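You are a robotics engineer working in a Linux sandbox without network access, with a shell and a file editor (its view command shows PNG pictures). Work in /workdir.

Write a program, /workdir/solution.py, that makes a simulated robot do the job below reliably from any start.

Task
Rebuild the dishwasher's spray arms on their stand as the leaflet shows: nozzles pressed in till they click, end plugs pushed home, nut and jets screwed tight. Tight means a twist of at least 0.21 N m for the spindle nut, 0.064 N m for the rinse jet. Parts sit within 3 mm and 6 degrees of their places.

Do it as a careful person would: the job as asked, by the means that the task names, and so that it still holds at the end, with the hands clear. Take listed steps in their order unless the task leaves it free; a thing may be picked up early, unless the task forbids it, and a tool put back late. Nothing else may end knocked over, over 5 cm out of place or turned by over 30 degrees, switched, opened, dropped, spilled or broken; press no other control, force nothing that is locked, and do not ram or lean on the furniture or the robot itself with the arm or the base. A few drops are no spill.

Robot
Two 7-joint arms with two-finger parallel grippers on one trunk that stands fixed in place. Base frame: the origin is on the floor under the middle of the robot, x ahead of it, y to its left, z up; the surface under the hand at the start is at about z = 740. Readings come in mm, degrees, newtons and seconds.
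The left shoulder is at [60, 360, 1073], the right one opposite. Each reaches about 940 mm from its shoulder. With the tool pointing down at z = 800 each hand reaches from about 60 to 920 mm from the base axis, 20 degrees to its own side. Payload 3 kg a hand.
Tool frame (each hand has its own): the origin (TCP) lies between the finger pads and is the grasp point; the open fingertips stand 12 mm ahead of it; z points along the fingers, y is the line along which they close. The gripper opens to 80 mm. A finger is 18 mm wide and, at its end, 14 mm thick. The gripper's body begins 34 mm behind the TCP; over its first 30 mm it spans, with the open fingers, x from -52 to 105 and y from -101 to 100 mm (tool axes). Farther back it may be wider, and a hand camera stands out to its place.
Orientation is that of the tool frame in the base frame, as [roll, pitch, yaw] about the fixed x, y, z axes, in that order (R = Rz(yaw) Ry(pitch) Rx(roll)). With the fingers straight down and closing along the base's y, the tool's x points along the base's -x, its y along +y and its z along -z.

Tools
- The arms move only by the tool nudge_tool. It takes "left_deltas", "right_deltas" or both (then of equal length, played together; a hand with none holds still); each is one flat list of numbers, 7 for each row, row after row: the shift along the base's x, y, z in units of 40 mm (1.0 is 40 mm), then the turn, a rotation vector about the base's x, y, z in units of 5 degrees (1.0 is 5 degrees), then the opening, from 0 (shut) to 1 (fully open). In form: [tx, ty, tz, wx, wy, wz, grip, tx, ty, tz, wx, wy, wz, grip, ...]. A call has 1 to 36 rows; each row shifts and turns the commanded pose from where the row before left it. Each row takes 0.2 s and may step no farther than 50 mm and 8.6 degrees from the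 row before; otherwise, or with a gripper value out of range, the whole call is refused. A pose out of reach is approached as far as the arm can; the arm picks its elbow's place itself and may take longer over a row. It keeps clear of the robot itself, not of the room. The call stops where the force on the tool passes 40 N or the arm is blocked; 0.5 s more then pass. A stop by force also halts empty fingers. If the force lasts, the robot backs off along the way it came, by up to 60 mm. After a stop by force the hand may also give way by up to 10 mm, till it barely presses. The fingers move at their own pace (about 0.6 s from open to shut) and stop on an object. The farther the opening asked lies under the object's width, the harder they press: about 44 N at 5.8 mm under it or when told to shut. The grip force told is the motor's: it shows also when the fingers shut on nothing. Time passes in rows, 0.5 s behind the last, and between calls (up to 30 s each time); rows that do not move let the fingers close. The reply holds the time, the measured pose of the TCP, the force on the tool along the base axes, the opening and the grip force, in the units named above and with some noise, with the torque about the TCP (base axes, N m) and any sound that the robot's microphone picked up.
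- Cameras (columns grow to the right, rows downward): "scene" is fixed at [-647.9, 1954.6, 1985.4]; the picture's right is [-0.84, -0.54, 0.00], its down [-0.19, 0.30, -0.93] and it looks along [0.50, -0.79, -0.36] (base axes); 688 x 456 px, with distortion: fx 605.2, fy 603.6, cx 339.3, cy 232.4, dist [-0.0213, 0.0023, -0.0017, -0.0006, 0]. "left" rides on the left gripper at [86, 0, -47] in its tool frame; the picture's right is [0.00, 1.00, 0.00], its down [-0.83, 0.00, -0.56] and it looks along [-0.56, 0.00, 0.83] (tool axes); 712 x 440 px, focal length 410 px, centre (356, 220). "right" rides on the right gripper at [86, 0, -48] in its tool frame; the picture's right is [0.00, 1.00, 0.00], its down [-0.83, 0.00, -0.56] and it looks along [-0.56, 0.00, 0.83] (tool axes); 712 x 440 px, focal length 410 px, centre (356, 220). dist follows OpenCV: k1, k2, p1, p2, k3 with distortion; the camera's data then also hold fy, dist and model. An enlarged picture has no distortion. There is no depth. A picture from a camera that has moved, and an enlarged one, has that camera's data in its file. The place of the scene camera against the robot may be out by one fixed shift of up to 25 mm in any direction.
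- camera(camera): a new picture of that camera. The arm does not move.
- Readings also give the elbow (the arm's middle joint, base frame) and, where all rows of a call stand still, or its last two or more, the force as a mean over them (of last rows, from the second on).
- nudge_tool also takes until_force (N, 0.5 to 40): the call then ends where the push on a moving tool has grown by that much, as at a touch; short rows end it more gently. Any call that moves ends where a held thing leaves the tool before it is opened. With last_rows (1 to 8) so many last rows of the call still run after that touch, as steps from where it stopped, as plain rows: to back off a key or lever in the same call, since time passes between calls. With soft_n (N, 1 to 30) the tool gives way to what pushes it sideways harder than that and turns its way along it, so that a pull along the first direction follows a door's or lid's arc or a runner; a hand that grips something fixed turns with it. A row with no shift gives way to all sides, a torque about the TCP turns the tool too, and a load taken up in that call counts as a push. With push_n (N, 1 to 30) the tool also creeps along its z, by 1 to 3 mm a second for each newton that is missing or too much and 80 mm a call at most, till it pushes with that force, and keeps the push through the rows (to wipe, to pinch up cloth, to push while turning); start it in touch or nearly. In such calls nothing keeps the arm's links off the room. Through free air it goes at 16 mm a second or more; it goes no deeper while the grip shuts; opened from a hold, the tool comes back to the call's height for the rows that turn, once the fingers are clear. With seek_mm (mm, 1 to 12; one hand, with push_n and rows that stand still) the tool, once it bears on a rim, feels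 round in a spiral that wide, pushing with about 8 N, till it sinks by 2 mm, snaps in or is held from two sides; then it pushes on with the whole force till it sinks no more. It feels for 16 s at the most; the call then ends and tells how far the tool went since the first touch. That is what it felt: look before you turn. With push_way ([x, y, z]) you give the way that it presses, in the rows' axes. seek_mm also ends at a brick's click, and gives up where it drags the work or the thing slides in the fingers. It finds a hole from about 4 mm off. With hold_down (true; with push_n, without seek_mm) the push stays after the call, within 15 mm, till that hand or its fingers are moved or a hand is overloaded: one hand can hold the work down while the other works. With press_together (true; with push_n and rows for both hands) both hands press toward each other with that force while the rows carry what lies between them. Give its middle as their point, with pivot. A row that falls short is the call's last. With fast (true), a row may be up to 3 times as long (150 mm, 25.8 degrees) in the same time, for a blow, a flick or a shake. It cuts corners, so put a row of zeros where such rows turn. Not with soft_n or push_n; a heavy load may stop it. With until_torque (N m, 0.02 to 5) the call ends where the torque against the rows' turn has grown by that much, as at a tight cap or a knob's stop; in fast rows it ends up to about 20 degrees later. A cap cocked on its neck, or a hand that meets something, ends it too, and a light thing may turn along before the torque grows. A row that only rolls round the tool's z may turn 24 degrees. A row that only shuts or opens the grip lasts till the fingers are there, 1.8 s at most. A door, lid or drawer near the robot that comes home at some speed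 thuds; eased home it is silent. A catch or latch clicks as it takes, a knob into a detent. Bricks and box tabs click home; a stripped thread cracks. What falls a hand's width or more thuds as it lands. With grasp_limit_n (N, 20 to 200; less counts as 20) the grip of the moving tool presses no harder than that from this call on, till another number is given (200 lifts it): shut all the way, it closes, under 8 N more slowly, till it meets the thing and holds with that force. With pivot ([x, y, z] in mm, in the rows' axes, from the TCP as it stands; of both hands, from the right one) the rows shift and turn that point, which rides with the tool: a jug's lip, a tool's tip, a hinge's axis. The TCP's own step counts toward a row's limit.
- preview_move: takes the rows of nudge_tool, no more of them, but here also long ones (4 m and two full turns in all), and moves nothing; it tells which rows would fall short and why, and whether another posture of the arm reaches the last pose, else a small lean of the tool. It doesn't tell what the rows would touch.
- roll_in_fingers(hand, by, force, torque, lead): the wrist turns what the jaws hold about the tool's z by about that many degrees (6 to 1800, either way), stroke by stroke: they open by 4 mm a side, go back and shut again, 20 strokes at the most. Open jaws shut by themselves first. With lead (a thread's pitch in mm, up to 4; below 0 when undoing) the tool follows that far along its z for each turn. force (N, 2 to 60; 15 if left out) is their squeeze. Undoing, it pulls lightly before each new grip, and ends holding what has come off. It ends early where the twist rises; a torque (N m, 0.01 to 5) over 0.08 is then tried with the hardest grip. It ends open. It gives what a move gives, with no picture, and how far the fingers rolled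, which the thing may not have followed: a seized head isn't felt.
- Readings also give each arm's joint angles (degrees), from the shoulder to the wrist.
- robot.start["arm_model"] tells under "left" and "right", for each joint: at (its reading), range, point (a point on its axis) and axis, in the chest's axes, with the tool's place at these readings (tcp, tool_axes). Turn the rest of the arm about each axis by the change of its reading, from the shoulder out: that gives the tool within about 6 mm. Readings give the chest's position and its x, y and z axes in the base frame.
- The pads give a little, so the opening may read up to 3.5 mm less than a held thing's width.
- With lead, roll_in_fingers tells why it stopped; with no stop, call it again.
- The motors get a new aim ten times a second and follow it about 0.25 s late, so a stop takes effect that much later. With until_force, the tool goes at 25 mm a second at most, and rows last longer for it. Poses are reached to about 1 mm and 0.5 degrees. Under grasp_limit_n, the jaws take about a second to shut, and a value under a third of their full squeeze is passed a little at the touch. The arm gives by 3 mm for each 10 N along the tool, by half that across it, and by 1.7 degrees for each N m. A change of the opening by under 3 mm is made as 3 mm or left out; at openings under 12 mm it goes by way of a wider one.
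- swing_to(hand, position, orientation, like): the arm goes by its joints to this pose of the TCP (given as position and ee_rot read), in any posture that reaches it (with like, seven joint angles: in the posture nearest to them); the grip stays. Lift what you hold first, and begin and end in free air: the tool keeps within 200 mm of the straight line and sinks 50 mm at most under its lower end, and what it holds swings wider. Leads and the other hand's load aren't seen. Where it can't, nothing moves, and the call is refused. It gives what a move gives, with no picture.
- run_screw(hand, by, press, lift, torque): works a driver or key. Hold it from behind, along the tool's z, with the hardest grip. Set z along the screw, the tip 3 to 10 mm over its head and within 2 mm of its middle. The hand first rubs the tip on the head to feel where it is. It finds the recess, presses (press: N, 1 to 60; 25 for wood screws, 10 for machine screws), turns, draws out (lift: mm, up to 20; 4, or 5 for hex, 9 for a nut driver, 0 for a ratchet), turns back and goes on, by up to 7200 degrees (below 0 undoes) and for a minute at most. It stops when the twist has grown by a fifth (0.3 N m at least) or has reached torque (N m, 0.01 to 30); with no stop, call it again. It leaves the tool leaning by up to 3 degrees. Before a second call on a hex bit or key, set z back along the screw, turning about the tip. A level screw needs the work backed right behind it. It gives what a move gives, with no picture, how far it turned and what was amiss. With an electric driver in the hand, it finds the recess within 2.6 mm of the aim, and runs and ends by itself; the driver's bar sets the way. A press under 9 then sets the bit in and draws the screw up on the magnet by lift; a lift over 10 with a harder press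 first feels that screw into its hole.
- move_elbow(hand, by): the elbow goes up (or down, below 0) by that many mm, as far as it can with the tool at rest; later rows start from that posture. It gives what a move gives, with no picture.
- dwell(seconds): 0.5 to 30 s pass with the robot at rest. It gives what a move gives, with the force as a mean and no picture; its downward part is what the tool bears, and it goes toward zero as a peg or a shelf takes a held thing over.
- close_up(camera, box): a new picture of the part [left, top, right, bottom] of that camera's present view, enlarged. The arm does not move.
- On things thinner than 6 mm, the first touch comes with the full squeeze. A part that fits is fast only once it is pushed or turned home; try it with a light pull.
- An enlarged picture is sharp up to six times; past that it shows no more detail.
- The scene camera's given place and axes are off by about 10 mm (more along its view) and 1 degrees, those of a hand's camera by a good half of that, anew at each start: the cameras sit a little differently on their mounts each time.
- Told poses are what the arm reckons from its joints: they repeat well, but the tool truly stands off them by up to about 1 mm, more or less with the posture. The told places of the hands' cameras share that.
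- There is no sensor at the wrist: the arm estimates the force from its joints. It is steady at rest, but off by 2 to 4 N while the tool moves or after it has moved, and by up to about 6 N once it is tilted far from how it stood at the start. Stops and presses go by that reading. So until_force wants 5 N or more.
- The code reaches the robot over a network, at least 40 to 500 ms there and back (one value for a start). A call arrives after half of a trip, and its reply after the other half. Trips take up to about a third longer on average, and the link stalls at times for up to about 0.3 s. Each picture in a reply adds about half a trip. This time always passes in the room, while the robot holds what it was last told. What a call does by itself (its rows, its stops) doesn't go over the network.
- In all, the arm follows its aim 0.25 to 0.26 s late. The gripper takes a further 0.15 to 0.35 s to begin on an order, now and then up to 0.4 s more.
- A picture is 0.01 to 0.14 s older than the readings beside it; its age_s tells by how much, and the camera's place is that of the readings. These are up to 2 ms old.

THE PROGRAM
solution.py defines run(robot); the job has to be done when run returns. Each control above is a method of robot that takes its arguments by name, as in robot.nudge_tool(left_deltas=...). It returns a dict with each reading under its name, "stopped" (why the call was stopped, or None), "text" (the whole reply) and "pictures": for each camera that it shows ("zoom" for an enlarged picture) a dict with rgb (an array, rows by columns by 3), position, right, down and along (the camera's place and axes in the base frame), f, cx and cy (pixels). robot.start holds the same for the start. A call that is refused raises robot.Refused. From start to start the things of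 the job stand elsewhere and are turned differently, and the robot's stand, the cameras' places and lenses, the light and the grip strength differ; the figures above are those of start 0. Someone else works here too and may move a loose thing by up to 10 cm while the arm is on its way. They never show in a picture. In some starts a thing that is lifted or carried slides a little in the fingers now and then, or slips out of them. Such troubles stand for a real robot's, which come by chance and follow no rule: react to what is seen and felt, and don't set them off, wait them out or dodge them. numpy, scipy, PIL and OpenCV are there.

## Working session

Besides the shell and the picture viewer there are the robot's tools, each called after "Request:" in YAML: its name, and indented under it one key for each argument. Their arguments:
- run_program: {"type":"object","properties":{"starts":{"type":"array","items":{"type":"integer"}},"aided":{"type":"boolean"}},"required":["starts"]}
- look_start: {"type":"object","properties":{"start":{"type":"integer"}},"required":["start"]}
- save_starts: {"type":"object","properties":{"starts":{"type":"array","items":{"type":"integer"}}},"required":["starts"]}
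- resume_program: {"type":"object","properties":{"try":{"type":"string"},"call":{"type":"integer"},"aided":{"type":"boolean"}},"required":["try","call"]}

Start 0 reads:
time: 0.0
left_position: [639.9, 200.9, 1029.4]
left_ee_rot: [180.0, 0.0, 179.9]
left_wrist_force: [0.0, 0.0, 0.0]
left_wrist_torque: [0.0, 0.0, 0.0]
left_width: 80.0
left_grasp_force: 0.1
left_joint angles: [10.5, 11.3, 5.1, 110.3, -1.2, 58.4, 16.1]
left_elbow: [199.0, 327.2, 1367.2]
right_position: [544.3, -231.6, 1052.3]
right_ee_rot: [180.0, 0.0, -180.0]
right_wrist_force: [0.0, 0.0, 0.0]
right_wrist_torque: [0.0, 0.0, 0.0]
right_width: 80.0
right_grasp_force: 0.0
right_joint angles: [9.1, -6.7, 5.6, 129.2, 0.8, 57.5, 14.3]
right_elbow: [103.0, -345.1, 1396.0]
chest position: [0.1, -0.1, 1072.9]
chest axes: [[1.0, -0.0002, 0.0], [0.0002, 1.0, 0.0], [0.0, 0.0, 1.0]]
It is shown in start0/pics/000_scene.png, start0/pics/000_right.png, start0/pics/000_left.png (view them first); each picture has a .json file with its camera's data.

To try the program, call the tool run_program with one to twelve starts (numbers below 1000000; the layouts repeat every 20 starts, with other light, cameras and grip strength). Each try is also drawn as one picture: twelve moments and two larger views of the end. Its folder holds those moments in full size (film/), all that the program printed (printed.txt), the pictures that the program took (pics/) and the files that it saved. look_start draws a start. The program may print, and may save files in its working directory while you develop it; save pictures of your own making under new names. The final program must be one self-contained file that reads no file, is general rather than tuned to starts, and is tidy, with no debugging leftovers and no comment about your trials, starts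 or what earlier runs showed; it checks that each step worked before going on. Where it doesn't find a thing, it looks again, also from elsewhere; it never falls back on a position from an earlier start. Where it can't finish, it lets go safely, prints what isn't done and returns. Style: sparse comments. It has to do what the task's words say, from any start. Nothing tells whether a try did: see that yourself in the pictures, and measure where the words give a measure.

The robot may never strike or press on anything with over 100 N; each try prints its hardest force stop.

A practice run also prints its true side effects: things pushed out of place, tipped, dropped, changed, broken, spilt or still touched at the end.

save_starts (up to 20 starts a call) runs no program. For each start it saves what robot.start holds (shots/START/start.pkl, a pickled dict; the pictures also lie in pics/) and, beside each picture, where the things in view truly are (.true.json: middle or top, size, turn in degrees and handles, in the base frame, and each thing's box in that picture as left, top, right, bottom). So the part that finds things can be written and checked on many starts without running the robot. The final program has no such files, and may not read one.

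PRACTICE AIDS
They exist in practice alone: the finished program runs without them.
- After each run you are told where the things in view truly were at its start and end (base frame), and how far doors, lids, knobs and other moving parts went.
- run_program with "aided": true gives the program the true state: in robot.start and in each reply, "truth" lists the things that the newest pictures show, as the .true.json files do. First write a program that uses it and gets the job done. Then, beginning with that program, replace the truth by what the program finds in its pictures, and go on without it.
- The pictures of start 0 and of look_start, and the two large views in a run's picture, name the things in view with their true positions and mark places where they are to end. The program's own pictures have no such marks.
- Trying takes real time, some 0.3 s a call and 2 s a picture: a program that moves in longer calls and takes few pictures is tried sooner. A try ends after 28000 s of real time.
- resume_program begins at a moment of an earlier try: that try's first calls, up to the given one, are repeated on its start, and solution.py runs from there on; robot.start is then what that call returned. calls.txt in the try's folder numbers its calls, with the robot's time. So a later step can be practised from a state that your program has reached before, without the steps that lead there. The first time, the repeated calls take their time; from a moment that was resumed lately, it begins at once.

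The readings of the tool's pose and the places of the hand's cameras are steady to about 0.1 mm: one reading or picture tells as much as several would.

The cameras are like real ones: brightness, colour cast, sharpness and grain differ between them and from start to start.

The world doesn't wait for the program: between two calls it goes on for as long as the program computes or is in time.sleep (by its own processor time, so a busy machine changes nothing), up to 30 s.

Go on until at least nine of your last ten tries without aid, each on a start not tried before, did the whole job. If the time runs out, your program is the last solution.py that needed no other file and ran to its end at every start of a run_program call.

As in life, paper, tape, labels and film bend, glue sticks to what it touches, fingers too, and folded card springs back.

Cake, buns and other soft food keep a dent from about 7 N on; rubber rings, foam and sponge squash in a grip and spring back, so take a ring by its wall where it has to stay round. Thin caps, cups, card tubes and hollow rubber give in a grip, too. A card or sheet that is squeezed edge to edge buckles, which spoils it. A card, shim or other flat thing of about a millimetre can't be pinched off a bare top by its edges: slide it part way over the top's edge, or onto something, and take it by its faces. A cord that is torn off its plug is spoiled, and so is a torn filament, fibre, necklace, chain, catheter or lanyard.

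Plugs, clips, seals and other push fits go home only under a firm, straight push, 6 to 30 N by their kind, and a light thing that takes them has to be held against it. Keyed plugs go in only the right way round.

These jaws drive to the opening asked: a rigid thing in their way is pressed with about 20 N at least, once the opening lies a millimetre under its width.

```bash
cd /workdir; ls -laR . | head -60; cat start0/pics/*.json; nproc; free -g; python3 -V
```

```text
.:
total 16
drwxr-xr-x  4 agent agent 4096 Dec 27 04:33 .
drwxr-xr-x 22 root  root  4096 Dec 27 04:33 ..
drwxr-xr-x  2 agent agent 4096 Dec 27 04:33 pics
drwxr-xr-x  3 agent agent 4096 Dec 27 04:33 start0

./pics:
total 8
drwxr-xr-x 2 agent agent 4096 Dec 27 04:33 .
drwxr-xr-x 4 agent agent 4096 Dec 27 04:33 ..

./start0:
total 12
drwxr-xr-x 3 agent agent 4096 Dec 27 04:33 .
drwxr-xr-x 4 agent agent 4096 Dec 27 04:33 ..
drwxr-xr-x 2 agent agent 4096 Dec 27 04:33 pics

./start0/pics:
total 1308
drwxr-xr-x 2 agent agent   4096 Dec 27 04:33 .
drwxr-xr-x 3 agent agent   4096 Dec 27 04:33 ..
-rw-r--r-- 1 agent agent    192 Jan  1  1970 000_left.json
-rw-r--r-- 1 agent agent 426376 Jan  1  1970 000_left.png
-rw-r--r-- 1 agent agent    194 Jan  1  1970 000_right.json
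-rw-r--r-- 1 agent agent 422881 Jan  1  1970 000_right.png
-rw-r--r-- 1 agent agent    277 Jan  1  1970 000_scene.json
-rw-r--r-- 1 agent agent 461079 Jan  1  1970 000_scene.png
{"position": [554.5, 201.6, 1077.5], "right": [0.0022, 1.0, -0.0], "down": [0.8266, -0.0018, 0.5627], "along": [0.5627, -0.0013, -0.8266], "f": 409.8, "cx": 356.0, "cy": 220.0, "age_s": 0.042}{"position": [458.2, -231.9, 1099.4], "right": [0.0011, 1.0, -0.0004], "down": [0.8271, -0.0007, 0.562], "along": [0.562, -0.0009, -0.8271], "f": 409.8, "cx": 356.0, "cy": 220.0, "age_s": 0.037}{"position": [-647.9, 1954.6, 1985.4], "right": [-0.8442, -0.536, 0.0], "down": [-0.1926, 0.3033, -0.9332], "along": [0.5002, -0.7879, -0.3592], "f": 605.2, "cx": 339.3, "cy": 232.4, "fy": 603.6, "dist": [-0.0213, 0.0023, -0.0017, -0.0006, 0], "model": "radial", "age_s": 0.05}2
               total        used        free      shared  buff/cache   available
Mem:               3           0           3           0           0           3
Swap:              0           0           0
Python 3.13.15
```

View /workdir/start0/pics/000_scene.png

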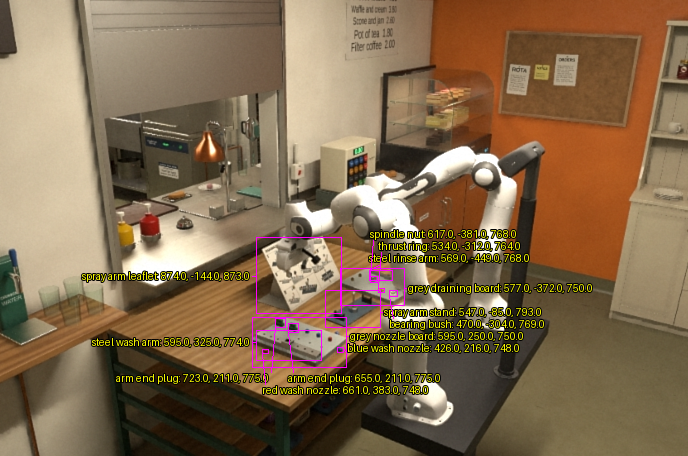

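View /workdir/start0/pics/000_right.png

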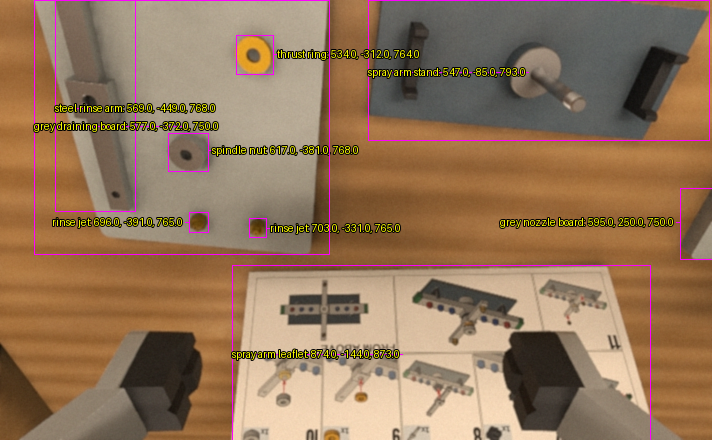

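View /workdir/start0/pics/000_left.png

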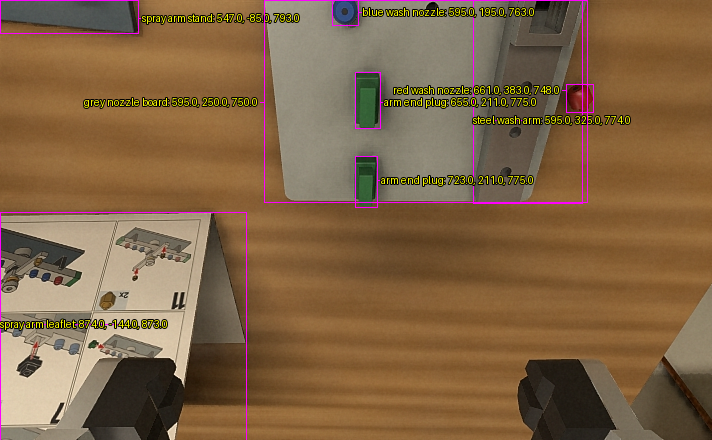

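Request:
save_starts:
  starts: [0,1,2,3,4,5,6,7,8,9,10,11,12,13,14,15,16,17,18,19]

```text
shots/0: start.pkl, pics/000_scene.true.json, pics/000_right.true.json, pics/000_left.true.json
shots/1: start.pkl, pics/000_scene.true.json, pics/000_right.true.json, pics/000_left.true.json
shots/2: start.pkl, pics/000_scene.true.json, pics/000_right.true.json, pics/000_left.true.json
shots/3: start.pkl, pics/000_scene.true.json, pics/000_right.true.json, pics/000_left.true.json
shots/4: start.pkl, pics/000_scene.true.json, pics/000_right.true.json, pics/000_left.true.json
shots/5: start.pkl, pics/000_scene.true.json, pics/000_right.true.json, pics/000_left.true.json
shots/6: start.pkl, pics/000_scene.true.json, pics/000_right.true.json, pics/000_left.true.json
shots/7: start.pkl, pics/000_scene.true.json, pics/000_right.true.json, pics/000_left.true.json
shots/8: start.pkl, pics/000_scene.true.json, pics/000_right.true.json, pics/000_left.true.json
shots/9: start.pkl, pics/000_scene.true.json, pics/000_right.true.json, pics/000_left.true.json
shots/10: start.pkl, pics/000_scene.true.json, pics/000_right.true.json, pics/000_left.true.json
shots/11: start.pkl, pics/000_scene.true.json, pics/000_right.true.json, pics/000_left.true.json
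shots/12: start.pkl, pics/000_scene.true.json, pics/000_right.true.json, pics/000_left.true.json
shots/13: start.pkl, pics/000_scene.true.json, pics/000_right.true.json, pics/000_left.true.json
shots/14: start.pkl, pics/000_scene.true.json, pics/000_right.true.json, pics/000_left.true.json
shots/15: start.pkl, pics/000_scene.true.json, pics/000_right.true.json, pics/000_left.true.json
shots/16: start.pkl, pics/000_scene.true.json, pics/000_right.true.json, pics/000_left.true.json
shots/17: start.pkl, pics/000_scene.true.json, pics/000_right.true.json, pics/000_left.true.json
shots/18: start.pkl, pics/000_scene.true.json, pics/000_right.true.json, pics/000_left.true.json
shots/19: start.pkl, pics/000_scene.true.json, pics/000_right.true.json, pics/000_left.true.json
```

```bash
cd /workdir; ls shots/0 shots/0/pics; cat shots/0/pics/000_scene.true.json; echo; python3 -c "
import pickle
s=pickle.load(open('shots/0/start.pkl','rb'))
for k,v in s.items():
    if k=='pictures':
        for c,p in v.items(): print(c,{a:(b if a!='rgb' else b.shape) for a,b in p.items()})
    else: print(k,':',v)
"; pip list 2>/dev/null
```

```text
shots/0:
pics
start.pkl

shots/0/pics:
000_left.json
000_left.png
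000_left.true.json
000_right.json
000_right.png
000_right.true.json
000_scene.json
000_scene.png
000_scene.true.json
{"time_s": 0.0, "things": [{"name": "spray arm stand", "centre": [547.0, -85.0, 793.0], "size": [260.0, 110.0, 107.0], "yaw": -95.0, "tilt": 0, "foot_top_z": [740.0, 847.0], "box": [325, 290, 380, 327]}, {"name": "bearing bush", "centre": [470.0, -304.0, 769.0], "size": [32.0, 32.0, 18.0], "yaw": -97.0, "tilt": 0, "foot_top_z": [760.0, 778.0], "box": [389, 290, 397, 296]}, {"name": "steel wash arm", "centre": [595.0, 325.0, 774.0], "size": [290.0, 36.0, 28.0], "yaw": 0.0, "tilt": 0, "foot_top_z": [760.0, 788.0], "box": [256, 330, 321, 360]}, {"name": "steel rinse arm", "centre": [569.0, -449.0, 768.0], "size": [32.0, 220.0, 16.0], "yaw": -97.0, "tilt": 0, "foot_top_z": [760.0, 776.0], "box": [369, 270, 392, 280]}, {"name": "thrust ring", "centre": [534.0, -312.0, 764.0], "size": [28.0, 28.0, 8.0], "yaw": -97.0, "tilt": 0, "foot_top_z": [760.0, 768.0], "box": [378, 288, 384, 292]}, {"name": "arm end plug", "centre": [655.0, 211.0, 775.0], "size": [30.0, 36.0, 18.0], "yaw": -94.0, "tilt": 90, "foot_top_z": [760.0, 790.0], "box": [288, 323, 298, 332]}, {"name": "arm end plug", "centre": [723.0, 211.0, 775.0], "size": [30.0, 36.0, 18.0], "yaw": -94.0, "tilt": 90, "foot_top_z": [760.0, 790.0], "box": [275, 318, 285, 327]}, {"name": "spindle nut", "centre": [617.0, -381.0, 768.0], "size": [32.0, 32.0, 16.0], "yaw": -97.0, "tilt": 0, "foot_top_z": [760.0, 776.0], "box": [370, 276, 377, 282]}, {"name": "blue wash nozzle", "centre": [426.0, 216.0, 748.0], "size": [17.0, 17.0, 21.0], "yaw": 171.0, "tilt": 90, "foot_top_z": [740.0, 757.0], "box": [337, 347, 343, 352]}, {"name": "blue wash nozzle", "centre": [595.0, 195.0, 763.0], "size": [17.0, 17.0, 21.0], "yaw": -90.0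, "tilt": 0, "foot_top_z": [753.0, 774.0]}, {"name": "red wash nozzle", "centre": [661.0, 383.0, 748.0], "size": [17.0, 17.0, 21.0], "yaw": 127.0, "tilt": 90, "foot_top_z": [736.0, 760.0], "box": [262, 349, 268, 353]}, {"name": "rinse jet", "centre": [703.0, -331.0, 765.0], "size": [15.0, 17.0, 22.0], "yaw": -97.0, "tilt": 0, "foot_top_z": [754.0, 776.0]}, {"name": "rinse jet", "centre": [696.0, -391.0, 765.0], "size": [15.0, 17.0, 22.0], "yaw": -97.0, "tilt": 0, "foot_top_z": [754.0, 776.0]}, {"name": "grey nozzle board", "centre": [595.0, 250.0, 750.0], "size": [220.0, 310.0, 20.0], "yaw": -90.0, "tilt": 0, "foot_top_z": [740.0, 760.0], "box": [252, 317, 346, 367]}, {"name": "grey draining board", "centre": [577.0, -372.0, 750.0], "size": [220.0, 310.0, 20.0], "yaw": -97.0, "tilt": 0, "foot_top_z": [740.0, 760.0], "box": [340, 268, 404, 305]}, {"name": "spray arm leaflet", "centre": [874.0, -144.0, 873.0], "size": [420.0, 193.0, 265.0], "yaw": -89.0, "tilt": 0, "foot_top_z": [740.0, 1005.0], "box": [256, 237, 341, 313]}]}
stopped : None
text : time: 0.0
left_position: [639.9, 200.9, 1029.4]
left_ee_rot: [180.0, 0.0, 179.9]
left_wrist_force: [0.0, 0.0, 0.0]
left_wrist_torque: [0.0, 0.0, 0.0]
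left_width: 80.0
left_grasp_force: 0.1
left_joint angles: [10.5, 11.3, 5.1, 110.3, -1.2, 58.4, 16.1]
left_elbow: [199.0, 327.2, 1367.2]
right_position: [544.3, -231.6, 1052.3]
right_ee_rot: [180.0, 0.0, -180.0]
right_wrist_force: [0.0, 0.0, 0.0]
right_wrist_torque: [0.0, 0.0, 0.0]
right_width: 80.0
right_grasp_force: 0.0
right_joint angles: [9.1, -6.7, 5.6, 129.2, 0.8, 57.5, 14.3]
right_elbow: [103.0, -345.1, 1396.0]
chest position: [0.1, -0.1, 1072.9]
chest axes: [[1.0, -0.0002, 0.0], [0.0002, 1.0, 0.0], [0.0, 0.0, 1.0]]
time : 0.0
left_position : [639.9, 200.9, 1029.4]
left_ee_rot : [180.0, 0.0, 179.9]
left_wrist_force : [0.0, 0.0, 0.0]
left_wrist_torque : [0.0, 0.0, 0.0]
left_width : 80.0
left_grasp_force : 0.1
left_joint angles : [10.5, 11.3, 5.1, 110.3, -1.2, 58.4, 16.1]
left_elbow : [199.0, 327.2, 1367.2]
right_position : [544.3, -231.6, 1052.3]
right_ee_rot : [180.0, 0.0, -180.0]
right_wrist_force : [0.0, 0.0, 0.0]
right_wrist_torque : [0.0, 0.0, 0.0]
right_width : 80.0
right_grasp_force : 0.0
right_joint angles : [9.1, -6.7, 5.6, 129.2, 0.8, 57.5, 14.3]
right_elbow : [103.0, -345.1, 1396.0]
chest position : [0.1, -0.1, 1072.9]
chest axes : [[1.0, -0.0002, 0.0], [0.0002, 1.0, 0.0], [0.0, 0.0, 1.0]]
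scene {'position': array([-647.9, 1954.6, 1985.4]), 'right': array([-0.8442, -0.536 ,  0.    ]), 'down': array([-0.1926,  0.3033, -0.9332]), 'along': array([ 0.5002, -0.7879, -0.3592]), 'f': 605.2, 'cx': 339.3, 'cy': 232.4, 'fy': 603.6, 'dist': array([-0.0213,  0.0023, -0.0017, -0.0006,  0.    ]), 'model': 'radial', 'age_s': 0.05, 'rgb': (456, 688, 3)}
right {'position': array([ 458.2, -231.9, 1099.4]), 'right': array([ 1.1e-03,  1.0e+00, -4.0e-04]), 'down': array([ 8.271e-01, -7.000e-04,  5.620e-01]), 'along': array([ 0.562 , -0.0009, -0.8271]), 'f': 409.8, 'cx': 356.0, 'cy': 220.0, 'age_s': 0.037, 'rgb': (440, 712, 3)}
left {'position': array([ 554.5,  201.6, 1077.5]), 'right': array([ 0.0022,  1.    , -0.    ]), 'down': array([ 0.8266, -0.0018,  0.5627]), 'along': array([ 0.5627, -0.0013, -0.8266]), 'f': 409.8, 'cx': 356.0, 'cy': 220.0, 'age_s': 0.042, 'rgb': (440, 712, 3)}
arm_model : {'left': {'at': [10.54, 11.33, 5.07, 110.28, -1.18, 58.41, 16.06], 'range': [[-164.0, 164.0], [-99.0, 99.0], [-164.0, 164.0], [6.0, 174.0], [-164.0, 164.0], [-33.0, 179.0], [-209.0, 119.0]], 'point': [[60.0, 360.0, 0.0], [60.0, 360.0, 0.0], [121.0, 348.7, 309.8], [198.9, 326.7, 293.7], [555.2, 225.5, 163.0], [555.2, 225.5, 163.0], [639.8, 201.0, 56.1]], 'axis': [[0.0, 0.0, -1.0], [0.1829, 0.9831, 0.0], [-0.1931, 0.0359, -0.9805], [0.2674, 0.9634, -0.0174], [-0.8186, 0.2367, 0.5233], [0.2778, 0.9606, 0.0002], [-0.0006, 0.0, 1.0]], 'slides': [False, False, False, False, False, False, False], 'tcp': [639.9, 201.0, -43.9], 'tool_axes': [[-1.0, 0.0012, -0.0006], [0.0012, 1.0, 0.0], [0.0006, 0.0, -1.0]]}, 'right': {'at': [9.09, -6.72, 5.64, 129.25, 0.78, 57.47, 14.29], 'range': [[-164.0, 164.0], [-99.0, 99.0], [-164.0, 164.0], [6.0, 174.0], [-164.0, 164.0], [-33.0, 179.0], [-209.0, 119.0]], 'point':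 [[60.0, -360.0, 0.0], [60.0, -360.0, 0.0], [23.5, -365.8, 313.8], [102.7, -345.0, 323.4], [459.1, -253.1, 186.3], [459.1, -253.1, 186.3], [544.4, -231.5, 79.2]], 'axis': [[0.0, 0.0, 1.0], [-0.1579, 0.9874, 0.0], [-0.1155, -0.0185, 0.9931], [-0.2536, 0.9672, -0.0115], [0.8168, 0.2078, -0.5382], [-0.2466, 0.9691, -0.0001], [-0.0005, -0.0002, -1.0]], 'slides': [False, False, False, False, False, False, False], 'tcp': [544.3, -231.5, -20.8], 'tool_axes': [[-1.0, 0.0003, 0.0005], [0.0003, 1.0, -0.0002], [-0.0005, -0.0002, -1.0]]}}
```

```bash
cd /workdir; python3 -c "
import json
for s in range(20):
    th={}
    for c in ['scene','left','right']:
        for t in json.load(open(f'shots/{s}/pics/000_{c}.true.json'))['things']:
            th[(t['name'],tuple(t['centre']))]=t
    print('==',s)
    if s<6:
      for k in sorted(th): t=th[k]; print('  ',t['name'],t['centre'],t['size'],t['yaw'],t['tilt'],t['foot_top_z'])
    else:
      print('  ', '; '.join(f\"{th[k]['name'].split()[-2][:5]} {th[k]['name'].split()[-1]} {[int(x) for x in th[k]['centre']]} {th[k]['yaw']:.0f}\" for k in sorted(th) if 'board' in k[0] or 'stand' in k[0] or 'leaf' in k[0]))
"
python3 -c "
from PIL import Image
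W=Image.new('RGB',(712*3,440*4))
for i,s in enumerate([1,2,3,4]):
    for j,c in enumerate(['scene','right','left']):
        W.paste(Image.open(f'/workdir/shots/{s}/pics/000_{c}.png'),(712*j,440*i))
W.save('/tmp/m.png')
"
```

```text
== 0
   arm end plug [655.0, 211.0, 775.0] [30.0, 36.0, 18.0] -94.0 90 [760.0, 790.0]
   arm end plug [723.0, 211.0, 775.0] [30.0, 36.0, 18.0] -94.0 90 [760.0, 790.0]
   bearing bush [470.0, -304.0, 769.0] [32.0, 32.0, 18.0] -97.0 0 [760.0, 778.0]
   blue wash nozzle [426.0, 216.0, 748.0] [17.0, 17.0, 21.0] 171.0 90 [740.0, 757.0]
   blue wash nozzle [595.0, 195.0, 763.0] [17.0, 17.0, 21.0] -90.0 0 [753.0, 774.0]
   grey draining board [577.0, -372.0, 750.0] [220.0, 310.0, 20.0] -97.0 0 [740.0, 760.0]
   grey nozzle board [595.0, 250.0, 750.0] [220.0, 310.0, 20.0] -90.0 0 [740.0, 760.0]
   red wash nozzle [661.0, 383.0, 748.0] [17.0, 17.0, 21.0] 127.0 90 [736.0, 760.0]
   rinse jet [696.0, -391.0, 765.0] [15.0, 17.0, 22.0] -97.0 0 [754.0, 776.0]
   rinse jet [703.0, -331.0, 765.0] [15.0, 17.0, 22.0] -97.0 0 [754.0, 776.0]
   spindle nut [617.0, -381.0, 768.0] [32.0, 32.0, 16.0] -97.0 0 [760.0, 776.0]
   spray arm leaflet [874.0, -144.0, 873.0] [420.0, 193.0, 265.0] -89.0 0 [740.0, 1005.0]
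   spray arm stand [547.0, -85.0, 793.0] [260.0, 110.0, 107.0] -95.0 0 [740.0, 847.0]
   steel rinse arm [569.0, -449.0, 768.0] [32.0, 220.0, 16.0] -97.0 0 [760.0, 776.0]
   steel wash arm [595.0, 325.0, 774.0] [290.0, 36.0, 28.0] 0.0 0 [760.0, 788.0]
   thrust ring [534.0, -312.0, 764.0] [28.0, 28.0, 8.0] -97.0 0 [760.0, 768.0]
== 1
   arm end plug [655.0, 260.0, 775.0] [30.0, 36.0, 18.0] -76.0 90 [760.0, 790.0]
   arm end plug [720.0, 281.0, 775.0] [30.0, 36.0, 18.0] -76.0 90 [760.0, 790.0]
   bearing bush [472.0, -246.0, 769.0] [32.0, 32.0, 18.0] -99.0 0 [760.0, 778.0]
   blue wash nozzle [423.0, 237.0, 748.0] [17.0, 17.0, 21.0] -11.0 90 [740.0, 757.0]
   blue wash nozzle [456.0, 144.0, 748.0] [17.0, 17.0, 21.0] -80.0 90 [740.0, 757.0]
   blue wash nozzle [533.0, 268.0, 763.0] [17.0, 17.0, 21.0] -73.0 0 [753.0, 774.0]
   blue wash nozzle [550.0, 211.0, 763.0] [17.0, 17.0, 21.0] -73.0 0 [753.0, 774.0]
   red wash nozzle [498.0, 195.0, 763.0] [17.0, 17.0, 21.0] -73.0 0 [753.0, 774.0]
   red wash nozzle [585.0, 285.0, 763.0] [17.0, 17.0, 21.0] -73.0 0 [753.0, 774.0]
   rinse jet [704.0, -282.0, 765.0] [15.0, 17.0, 22.0] -99.0 0 [754.0, 776.0]
   spindle nut [616.0, -329.0, 768.0] [32.0, 32.0, 16.0] -99.0 0 [760.0, 776.0]
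   spray arm stand [583.0, -46.0, 793.0] [260.0, 110.0, 107.0] -38.0 0 [740.0, 847.0]
   square coupling [467.0, -313.0, 775.0] [32.0, 32.0, 30.0] -99.0 0 [760.0, 790.0]
   steel rinse arm [566.0, -395.0, 768.0] [32.0, 220.0, 16.0] -99.0 0 [760.0, 776.0]
   steel wash arm [564.0, 352.0, 774.0] [290.0, 36.0, 28.0] 17.0 0 [760.0, 788.0]
   thrust ring [536.0, -256.0, 764.0] [28.0, 28.0, 8.0] -99.0 0 [760.0, 768.0]
== 2
   arm end plug [731.0, 255.0, 775.0] [30.0, 36.0, 18.0] -99.0 90 [760.0, 790.0]
   arm end plug [799.0, 249.0, 775.0] [30.0, 36.0, 18.0] -99.0 90 [760.0, 790.0]
   bearing bush [506.0, -348.0, 769.0] [32.0, 32.0, 18.0] -73.0 0 [760.0, 778.0]
   blue wash nozzle [473.0, 195.0, 748.0] [17.0, 17.0, 21.0] -34.0 90 [740.0, 757.0]
   blue wash nozzle [500.0, 165.0, 748.0] [17.0, 17.0, 21.0] 176.0 90 [738.0, 759.0]
   blue wash nozzle [561.0, 255.0, 763.0] [17.0, 17.0, 21.0] 164.0 0 [753.0, 774.0]
   blue wash nozzle [670.0, 245.0, 763.0] [17.0, 17.0, 21.0] -95.0 0 [753.0, 774.0]
   red wash nozzle [547.0, 122.0, 748.0] [17.0, 17.0, 21.0] -167.0 90 [740.0, 757.0]
   red wash nozzle [676.0, 304.0, 763.0] [17.0, 17.0, 21.0] -95.0 0 [753.0, 774.0]
   rinse jet [730.0, -279.0, 765.0] [15.0, 17.0, 22.0] -73.0 0 [754.0, 776.0]
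   spindle nut [671.0, -360.0, 768.0] [32.0, 32.0, 16.0] -73.0 0 [760.0, 776.0]
   spray arm stand [674.0, -88.0, 793.0] [260.0, 110.0, 107.0] 174.0 0 [740.0, 847.0]
   square coupling [530.0, -411.0, 775.0] [32.0, 32.0, 30.0] -73.0 0 [760.0, 790.0]
   steel rinse arm [655.0, -442.0, 768.0] [32.0, 220.0, 16.0] -73.0 0 [760.0, 776.0]
   steel wash arm [682.0, 374.0, 774.0] [290.0, 36.0, 28.0] -5.0 0 [760.0, 788.0]
   thrust ring [568.0, -329.0, 764.0] [28.0, 28.0, 8.0] -73.0 0 [760.0, 768.0]
== 3
   arm end plug [591.0, 305.0, 775.0] [30.0, 36.0, 18.0] -93.0 90 [760.0, 790.0]
   arm end plug [659.0, 306.0, 775.0] [30.0, 36.0, 18.0] -93.0 90 [760.0, 790.0]
   bearing bush [418.0, -165.0, 769.0] [32.0, 32.0, 18.0] -99.0 0 [760.0, 778.0]
   blue wash nozzle [421.0, 347.0, 763.0] [17.0, 17.0, 21.0] -89.0 0 [753.0, 774.0]
   blue wash nozzle [476.0, 288.0, 763.0] [17.0, 17.0, 21.0] -89.0 0 [753.0, 774.0]
   blue wash nozzle [518.0, 477.0, 748.0] [17.0, 17.0, 21.0] -22.0 90 [740.0, 757.0]
   blue wash nozzle [531.0, 288.0, 763.0] [17.0, 17.0, 21.0] -89.0 0 [753.0, 774.0]
   red wash nozzle [362.0, 345.0, 748.0] [17.0, 17.0, 21.0] -132.0 90 [740.0, 757.0]
   red wash nozzle [421.0, 287.0, 763.0] [17.0, 17.0, 21.0] -89.0 0 [753.0, 774.0]
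   rinse jet [650.0, -204.0, 765.0] [15.0, 17.0, 22.0] -99.0 0 [754.0, 776.0]
   spindle nut [562.0, -250.0, 768.0] [32.0, 32.0, 16.0] -99.0 0 [760.0, 776.0]
   spray arm stand [484.0, 77.0, 793.0] [260.0, 110.0, 107.0] 81.0 0 [740.0, 847.0]
   square coupling [412.0, -232.0, 775.0] [32.0, 32.0, 30.0] -99.0 0 [760.0, 790.0]
   steel rinse arm [510.0, -315.0, 768.0] [32.0, 220.0, 16.0] -99.0 0 [760.0, 776.0]
   steel wash arm [530.0, 418.0, 774.0] [290.0, 36.0, 28.0] 1.0 0 [760.0, 788.0]
   thrust ring [482.0, -176.0, 764.0] [28.0, 28.0, 8.0] -99.0 0 [760.0, 768.0]
== 4
   arm end plug [643.0, 261.0, 775.0] [30.0, 36.0, 18.0] -93.0 90 [760.0, 790.0]
   arm end plug [711.0, 262.0, 775.0] [30.0, 36.0, 18.0] -93.0 90 [760.0, 790.0]
   bearing bush [487.0, -214.0, 769.0] [32.0, 32.0, 18.0] -99.0 0 [760.0, 778.0]
   blue wash nozzle [473.0, 305.0, 763.0] [17.0, 17.0, 21.0] -90.0 0 [753.0, 774.0]
   blue wash nozzle [499.0, 168.0, 748.0] [17.0, 17.0, 21.0] -43.0 90 [738.0, 759.0]
   blue wash nozzle [528.0, 245.0, 763.0] [17.0, 17.0, 21.0] -90.0 0 [753.0, 774.0]
   blue wash nozzle [543.0, 424.0, 748.0] [17.0, 17.0, 21.0] 59.0 90 [738.0, 759.0]
   red wash nozzle [414.0, 234.0, 748.0] [17.0, 17.0, 21.0] -142.0 90 [740.0, 757.0]
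   red wash nozzle [583.0, 305.0, 763.0] [17.0, 17.0, 21.0] -90.0 0 [753.0, 774.0]
   rinse jet [720.0, -250.0, 765.0] [15.0, 17.0, 22.0] -99.0 0 [754.0, 776.0]
   spindle nut [631.0, -297.0, 768.0] [32.0, 32.0, 16.0] -99.0 0 [760.0, 776.0]
   spray arm stand [635.0, 44.0, 793.0] [260.0, 110.0, 107.0] 10.0 0 [740.0, 847.0]
   square coupling [482.0, -281.0, 775.0] [32.0, 32.0, 30.0] -99.0 0 [760.0, 790.0]
   steel rinse arm [581.0, -363.0, 768.0] [32.0, 220.0, 16.0] -99.0 0 [760.0, 776.0]
   steel wash arm [583.0, 375.0, 774.0] [290.0, 36.0, 28.0] 0.0 0 [760.0, 788.0]
   thrust ring [552.0, -224.0, 764.0] [28.0, 28.0, 8.0] -99.0 0 [760.0, 768.0]
== 5
   arm end plug [711.0, 186.0, 775.0] [30.0, 36.0, 18.0] -96.0 90 [760.0, 790.0]
   arm end plug [779.0, 183.0, 775.0] [30.0, 36.0, 18.0] -96.0 90 [760.0, 790.0]
   bearing bush [541.0, -321.0, 769.0] [32.0, 32.0, 18.0] -99.0 0 [760.0, 778.0]
   blue wash nozzle [505.0, 110.0, 748.0] [17.0, 17.0, 21.0] 146.0 90 [740.0, 757.0]
   blue wash nozzle [543.0, 238.0, 763.0] [17.0, 17.0, 21.0] -93.0 0 [753.0, 774.0]
   blue wash nozzle [598.0, 235.0, 763.0] [17.0, 17.0, 21.0] -93.0 0 [753.0, 774.0]
   blue wash nozzle [650.0, 173.0, 763.0] [17.0, 17.0, 21.0] -93.0 0 [753.0, 774.0]
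   red wash nozzle [475.0, 227.0, 748.0] [17.0, 17.0, 21.0] 75.0 90 [740.0, 757.0]
   red wash nozzle [620.0, 376.0, 748.0] [17.0, 17.0, 21.0] 27.0 90 [738.0, 759.0]
   rinse jet [773.0, -358.0, 765.0] [15.0, 17.0, 22.0] -99.0 0 [754.0, 776.0]
   spindle nut [685.0, -404.0, 768.0] [32.0, 32.0, 16.0] -99.0 0 [760.0, 776.0]
   spray arm stand [685.0, -92.0, 793.0] [260.0, 110.0, 107.0] -111.0 0 [740.0, 847.0]
   square coupling [535.0, -388.0, 775.0] [32.0, 32.0, 30.0] -99.0 0 [760.0, 790.0]
   steel rinse arm [634.0, -470.0, 768.0] [32.0, 220.0, 16.0] -99.0 0 [760.0, 776.0]
   steel wash arm [656.0, 302.0, 774.0] [290.0, 36.0, 28.0] -3.0 0 [760.0, 788.0]
   thrust ring [605.0, -331.0, 764.0] [28.0, 28.0, 8.0] -99.0 0 [760.0, 768.0]
== 6
   arm stand [595, -25, 793] 9
== 7
   arm stand [582, -94, 793] -13
== 8
   arm stand [626, 66, 793] -165
== 9
   arm stand [603, -69, 793] -118
== 10
   arm stand [550, 97, 793] 52
== 11
   arm stand [577, -27, 793] 29
== 12
   arm stand [515, -7, 793] -38
== 13
   nozzl board [627, 244, 750] -94; arm stand [605, 5, 793] 175
== 14
   arm stand [638, 28, 793] -78
== 15
   arm stand [551, -64, 793] 11
== 16
   arm stand [446, -14, 793] 15
== 17
   arm stand [583, -65, 793] -21
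== 18
   arm stand [552, -31, 793] -107
== 19
   arm stand [487, -52, 793] 17
```

View /tmp/m.png

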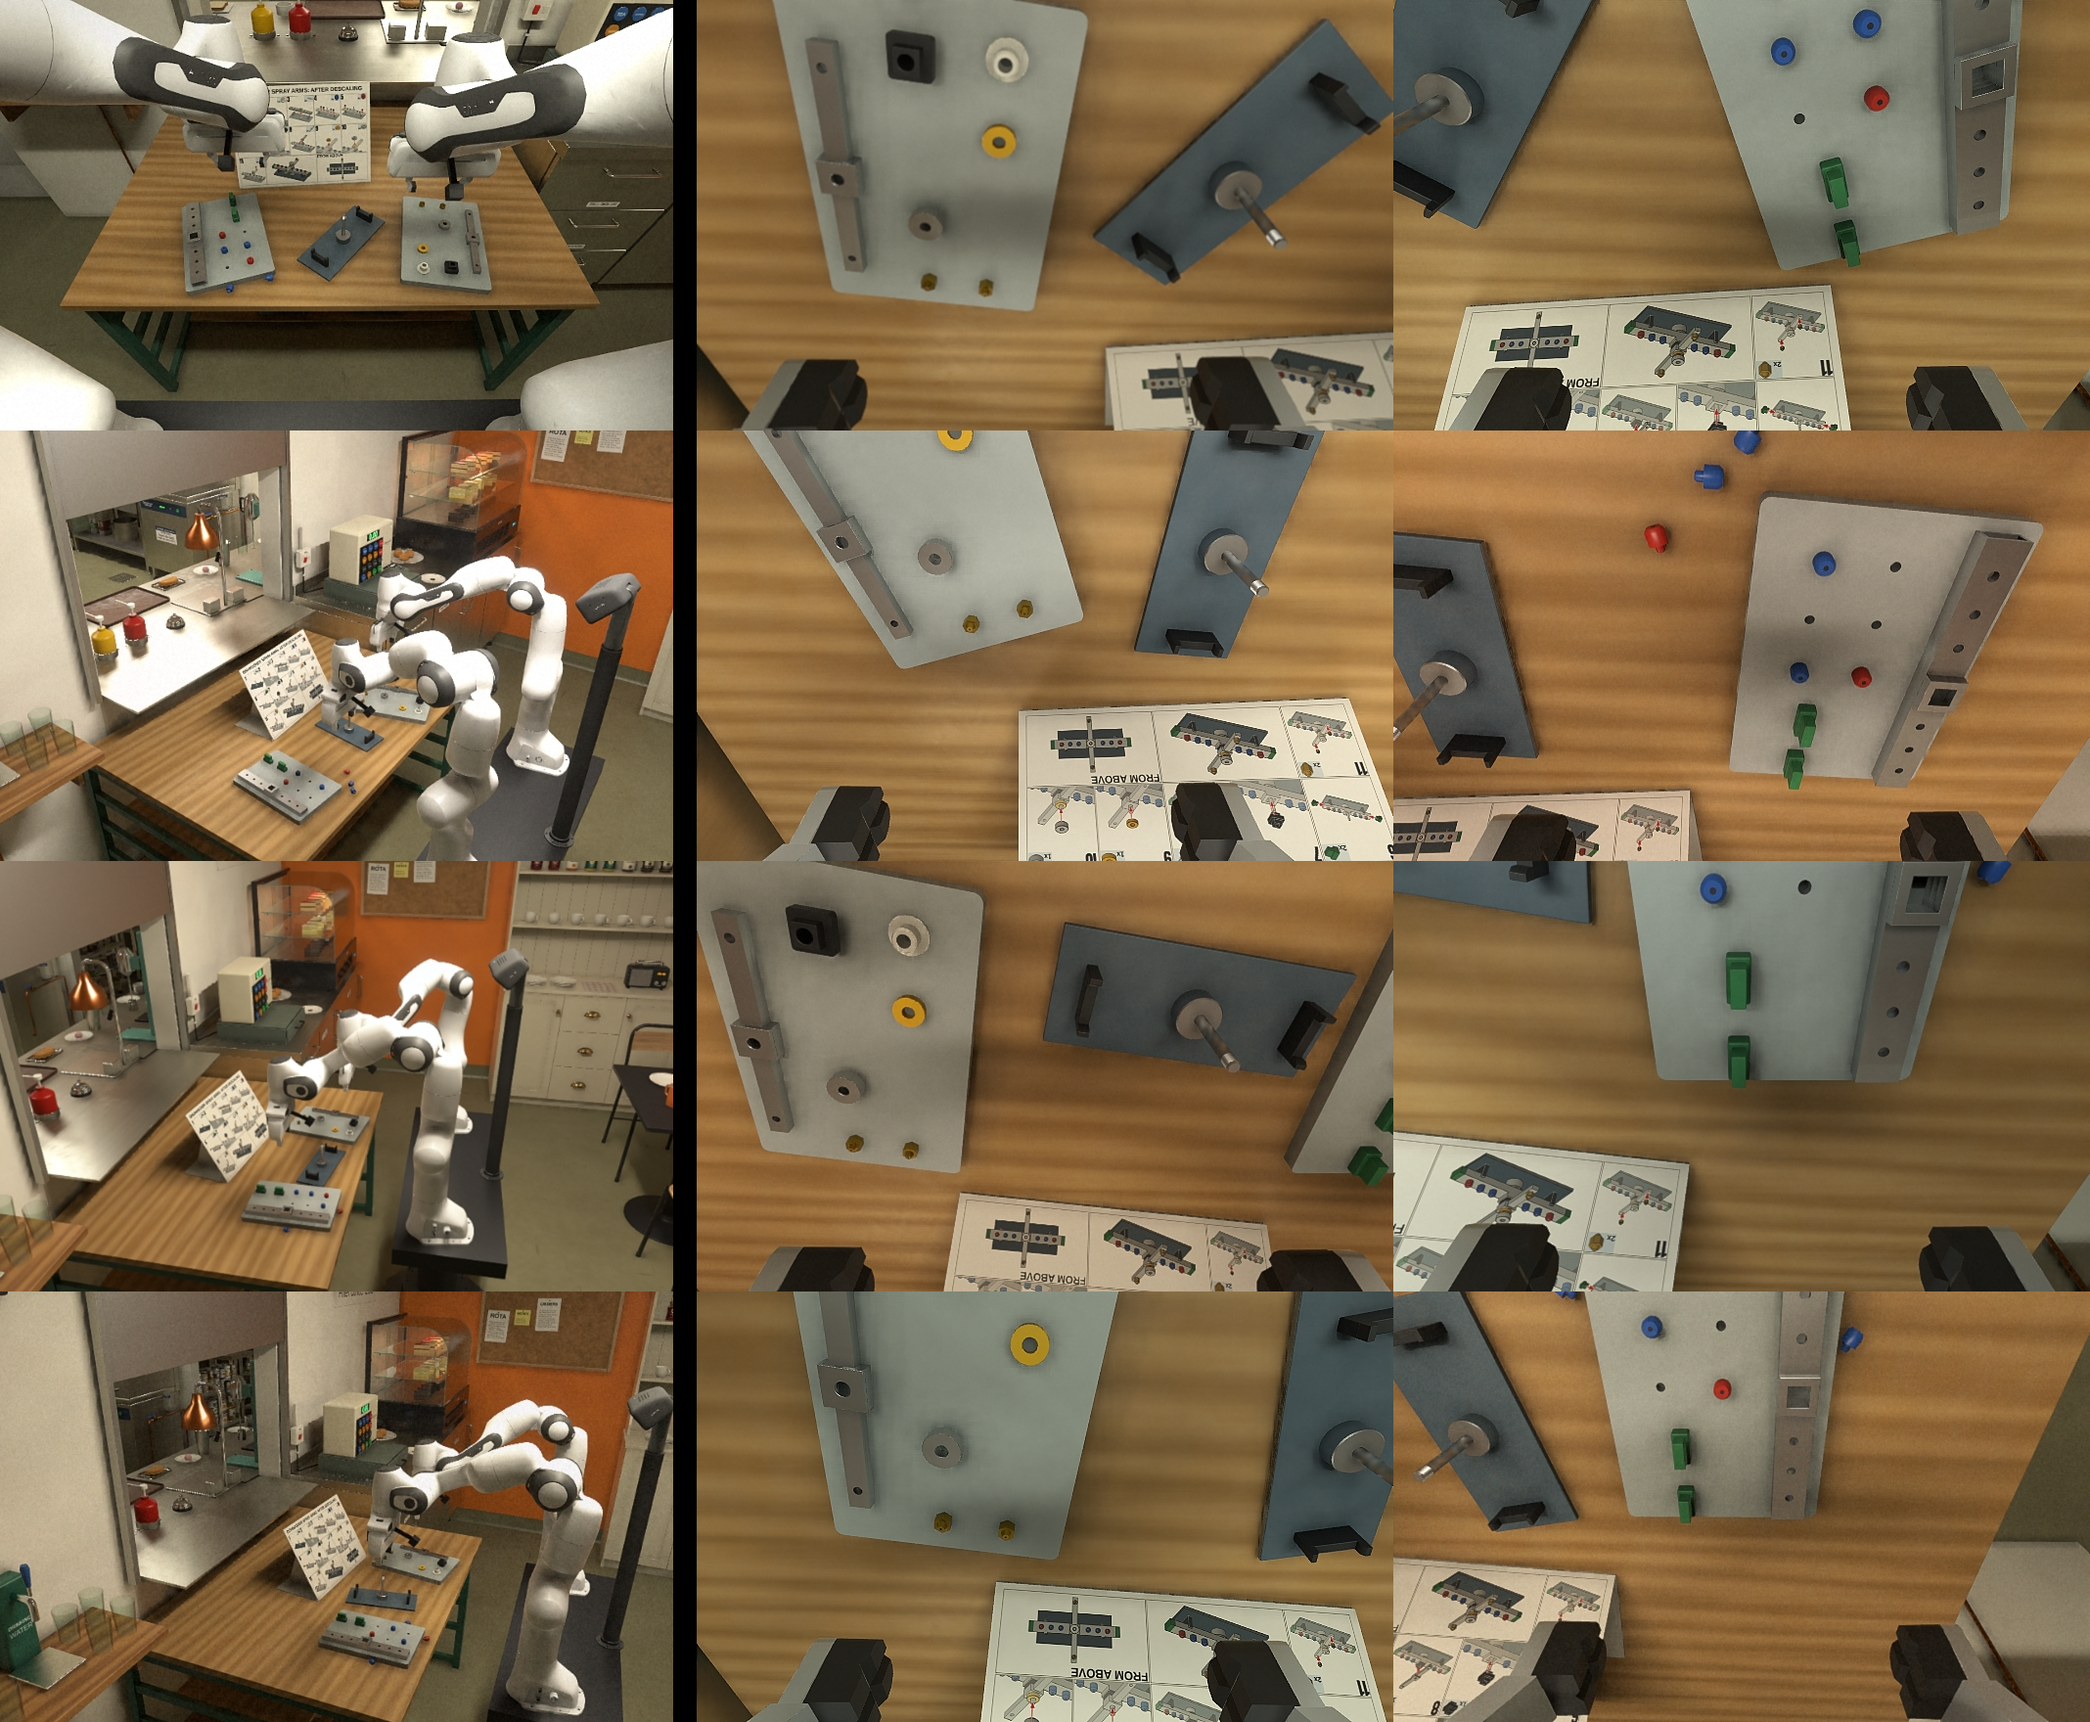

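```bash
mkdir -p /workdir/dev; cd /workdir; cat > dev/base0.py <<'EOF'
import numpy as np, pickle, json
from scipy.spatial.transform import Rotation as Rot
from PIL import Image
DOWN=np.diag([-1.,1,-1])
def rz(a): return Rot.from_euler('z',a,degrees=True).as_matrix()
def ry(a): return Rot.from_euler('y',a,degrees=True).as_matrix()
def rx(a): return Rot.from_euler('x',a,degrees=True).as_matrix()
class B:
    def __init__(s,robot):
        s.r=robot; s.last=robot.start
        s.p={h:np.array(s.last[h+'_position'],float) for h in('left','right')}
        s.R={h:Rot.from_euler('xyz',s.last[h+'_ee_rot'],degrees=True).as_matrix() for h in('left','right')}
        s.g={h:s.last[h+'_width']/80 for h in('left','right')}
        s.n=0
    def meas(s,h):
        return np.array(s.last[h+'_position'],float),Rot.from_euler('xyz',s.last[h+'_ee_rot'],degrees=True).as_matrix()
    def go(s,h,p=None,R=None,g=None,step=35,**kw):
        p=s.p[h] if p is None else np.array(p,float); R=s.R[h] if R is None else R; g=s.g[h] if g is None else g
        d=p-s.p[h]; w=Rot.from_matrix(R@s.R[h].T).as_rotvec(degrees=True)
        n=int(max(1,np.ceil(np.linalg.norm(d)/step),np.ceil(np.linalg.norm(w)/8)))
        rows=[list(d/n/40)+list(w/n/5)+[g]]*n
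        while rows:
            s.last=s.r.nudge_tool(**{h+'_deltas':[float(x) for r in rows[:36] for x in r]},**kw); rows=rows[36:]
        s.p[h],s.R[h],s.g[h]=p,R,g
        print(h,'->',np.round(p,1),'got',s.last[h+'_position'],s.last[h+'_ee_rot'],s.last['stopped'],list(s.last.get('pictures',{})))
        return s.last
    def save(s,name,pic):
        Image.fromarray(pic['rgb']).save(name+'.png'); pickle.dump(pic,open(name+'.pkl','wb'))
    def cam(s,h,name):
        r=s.r.camera(camera=h); s.save(name,r['pictures'][h]); return r['pictures'][h]
    def zoom(s,h,box,name):
        r=s.r.close_up(camera=h,box=[int(b) for b in box]); s.save(name,r['pictures']['zoom']); return r['pictures']['zoom']
    def look(s,h,target,dist,yaw=0,pitch=0):
        R=rz(yaw)@ry(pitch)@DOWN
        c=np.array(target,float)-dist*(R@np.array([-.562,0,.827]))
        s.go(h,c-R@np.array([86,0,-47]),R)
def proj(pic,P):
    d=np.array(P,float)-pic['position']; z=d@pic['along']
    return np.array([pic['cx']+pic['f']*(d@pic['right'])/z,pic['cy']+pic['f']*(d@pic['down'])/z])
EOF
cat dev/base0.py > solution.py; cat >> solution.py <<'EOF'
def run(robot):
    b=B(robot)
    b.go('left',[500,350,1050])
    b.look('right',[825,-144,873],380,0,-30)
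    print(b.last['text'])
    p=b.cam('right','leaf')
    for i,(x,y) in enumerate([(110,20),(270,20),(430,20),(110,140),(270,140),(430,140),(110,260),(270,260),(430,260)]):
        z=b.zoom('right',[x,y,x+190,y+130],f'leaf{i}')
    print({k:(v if k!='rgb' else v.shape) for k,v in z.items()})
EOF
```

```text
(no output)
```

Request:
run_program:
  starts: [0]
  aided: true

```text
start 0: the program ran to its end; ended at 8 s after 12 calls; force stops 0; side effects: none; picture: runs/002_start0/film.png
truly, at the start (base frame, mm): spray arm stand middle [547.0, -85.0, 793.0], turned -95.0 degrees; bearing bush middle [470.0, -304.0, 769.0], turned -97.0 degrees; steel wash arm middle [595.0, 325.0, 774.0], turned 0.0 degrees; steel rinse arm middle [569.0, -449.0, 768.0], turned -97.0 degrees; thrust ring middle [534.0, -312.0, 764.0], turned -97.0 degrees; arm end plug middle [655.0, 211.0, 775.0], turned -94.0 degrees; arm end plug middle [723.0, 211.0, 775.0], turned -94.0 degrees; spindle nut middle [617.0, -381.0, 768.0], turned -97.0 degrees; blue wash nozzle middle [426.0, 216.0, 748.0], turned 171.0 degrees; blue wash nozzle middle [595.0, 195.0, 763.0], turned -90.0 degrees; red wash nozzle middle [661.0, 383.0, 748.0], turned 127.0 degrees; rinse jet middle [703.0, -331.0, 765.0], turned -97.0 degrees; rinse jet middle [696.0, -391.0, 765.0], turned -97.0 degrees; grey nozzle board middle [595.0, 250.0, 750.0], turned -90.0 degrees; grey draining board middle [577.0, -372.0, 750.0], turned -97.0 degrees; spray arm leaflet middle [874.0, -144.0, 873.0], turned -89.0 degrees
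truly, at the end (base frame, mm): spray arm stand middle [547.0, -85.0, 793.0], turned -95.0 degrees; bearing bush middle [470.0, -304.0, 769.0], turned -97.0 degrees; steel wash arm middle [595.0, 325.0, 774.0], turned 0.0 degrees; square coupling middle [467.0, -371.0, 775.0], turned -97.0 degrees; steel rinse arm middle [569.0, -449.0, 768.0], turned -97.0 degrees; thrust ring middle [534.0, -312.0, 764.0], turned -97.0 degrees; arm end plug middle [655.0, 211.0, 775.0], turned -94.0 degrees; arm end plug middle [723.0, 211.0, 775.0], turned -94.0 degrees; spindle nut middle [617.0, -381.0, 768.0], turned -97.0 degrees; blue wash nozzle middle [426.0, 216.0, 748.0], turned 171.0 degrees; blue wash nozzle middle [595.0, 195.0, 763.0], turned -90.0 degrees; red wash nozzle middle [661.0, 383.0, 748.0], turned 127.0 degrees; rinse jet middle [703.0, -331.0, 765.0], turned -97.0 degrees; rinse jet middle [696.0, -391.0, 765.0], turned -97.0 degrees; grey nozzle board middle [595.0, 250.0, 750.0], turned -90.0 degrees; spray arm leaflet middle [874.0, -144.0, 873.0], turned -89.0 degrees
left -> [ 500.  350. 1050.] got [500.1, 350.1, 1049.5] [-179.9, 0.2, 179.9] None []
right -> [ 580.9 -144.  1040.7] got [581.1, -143.7, 1040.5] [180.0, 29.9, 179.7] None []
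time: 3.5
left_position: [500.3, 350.1, 1049.5]
left_ee_rot: [-180.0, 0.0, 179.9]
left_wrist_force: [1.6, 1.5, -0.1]
left_wrist_torque: [-0.19, 0.2, 0.02]
left_width: 80.0
left_grasp_force: 0.0
left_joint angles: [3.4, -17.0, -2.0, 140.5, -0.7, 56.5, 1.8]
left_elbow: [46.0, 363.8, 1399.0]
right_position: [581.1, -143.7, 1040.5]
right_ee_rot: [180.0, 29.9, 179.7]
right_wrist_force: [-0.1, -0.6, 0.0]
right_wrist_torque: [-0.1, -0.09, 0.18]
right_width: 80.0
right_grasp_force: 0.1
right_joint angles: [7.8, -4.1, 14.5, 137.3, -28.9, 21.3, 47.5]
right_elbow: [114.1, -331.9, 1393.9]
right joints allow a turn about the tool's z of: [70.0, -250.0]
chest position: [0.1, -0.1, 1072.9]
chest axes: [[1.0, 0.0, -0.0001], [0.0, 1.0, 0.0], [0.0001, 0.0, 1.0]]
{'position': array([ 482.6, -143.8, 1038.5]), 'right': array([4.7e-03, 1.0e+00, 4.0e-04]), 'down': array([ 0.4375, -0.0024,  0.8993]), 'along': array([ 0.8993, -0.0041, -0.4375]), 'f': 1386.9, 'cx': -216.0, 'cy': -135.4, 'age_s': 0.025, 'rgb': (440, 712, 3)}
```

```bash
cd /workdir; ls -R runs | head -70; cat runs/002_start0/calls.txt; python3 -c "
from PIL import Image
W=Image.new('RGB',(712*3,440*3))
for i in range(9):
    W.paste(Image.open(f'runs/002_start0/leaf{i}.png'),(712*(i%3),440*(i//3)))
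W.rotate(180).save('/tmp/m.png')
"
```

```text
runs:
002_start0

runs/002_start0:
calls.txt
film
film.png
leaf.pkl
leaf.png
leaf0.pkl
leaf0.png
leaf1.pkl
leaf1.png
leaf2.pkl
leaf2.png
leaf3.pkl
leaf3.png
leaf4.pkl
leaf4.png
leaf5.pkl
leaf5.png
leaf6.pkl
leaf6.png
leaf7.pkl
leaf7.png
leaf8.pkl
leaf8.png
pics
printed.txt
solution.py

runs/002_start0/film:
00_0s.png
01_0s.png
02_0s.png
03_5s.png
04_5s.png
05_5s.png
06_5s.png
07_5s.png
08_5s.png
09_8s.png
10_8s.png
11_8s.png

runs/002_start0/pics:
000_left.json
000_left.png
000_right.json
000_right.png
000_scene.json
000_scene.png
003_right.json
003_right.png
004_zoom.json
004_zoom.png
005_zoom.json
005_zoom.png
006_zoom.json
006_zoom.png
007_zoom.json
007_zoom.png
009_zoom.json
009_zoom.png
010_zoom.json
010_zoom.png
011_zoom.json
011_zoom.png
012_zoom.json
012_zoom.png
1 1.8 s nudge_tool
2 3.5 s nudge_tool
3 3.6 s camera
4 4.0 s close_up
5 4.5 s close_up
6 4.9 s close_up
7 5.4 s close_up
8 5.8 s close_up
9 6.2 s close_up
10 6.7 s close_up
11 7.1 s close_up
12 7.5 s close_up
```

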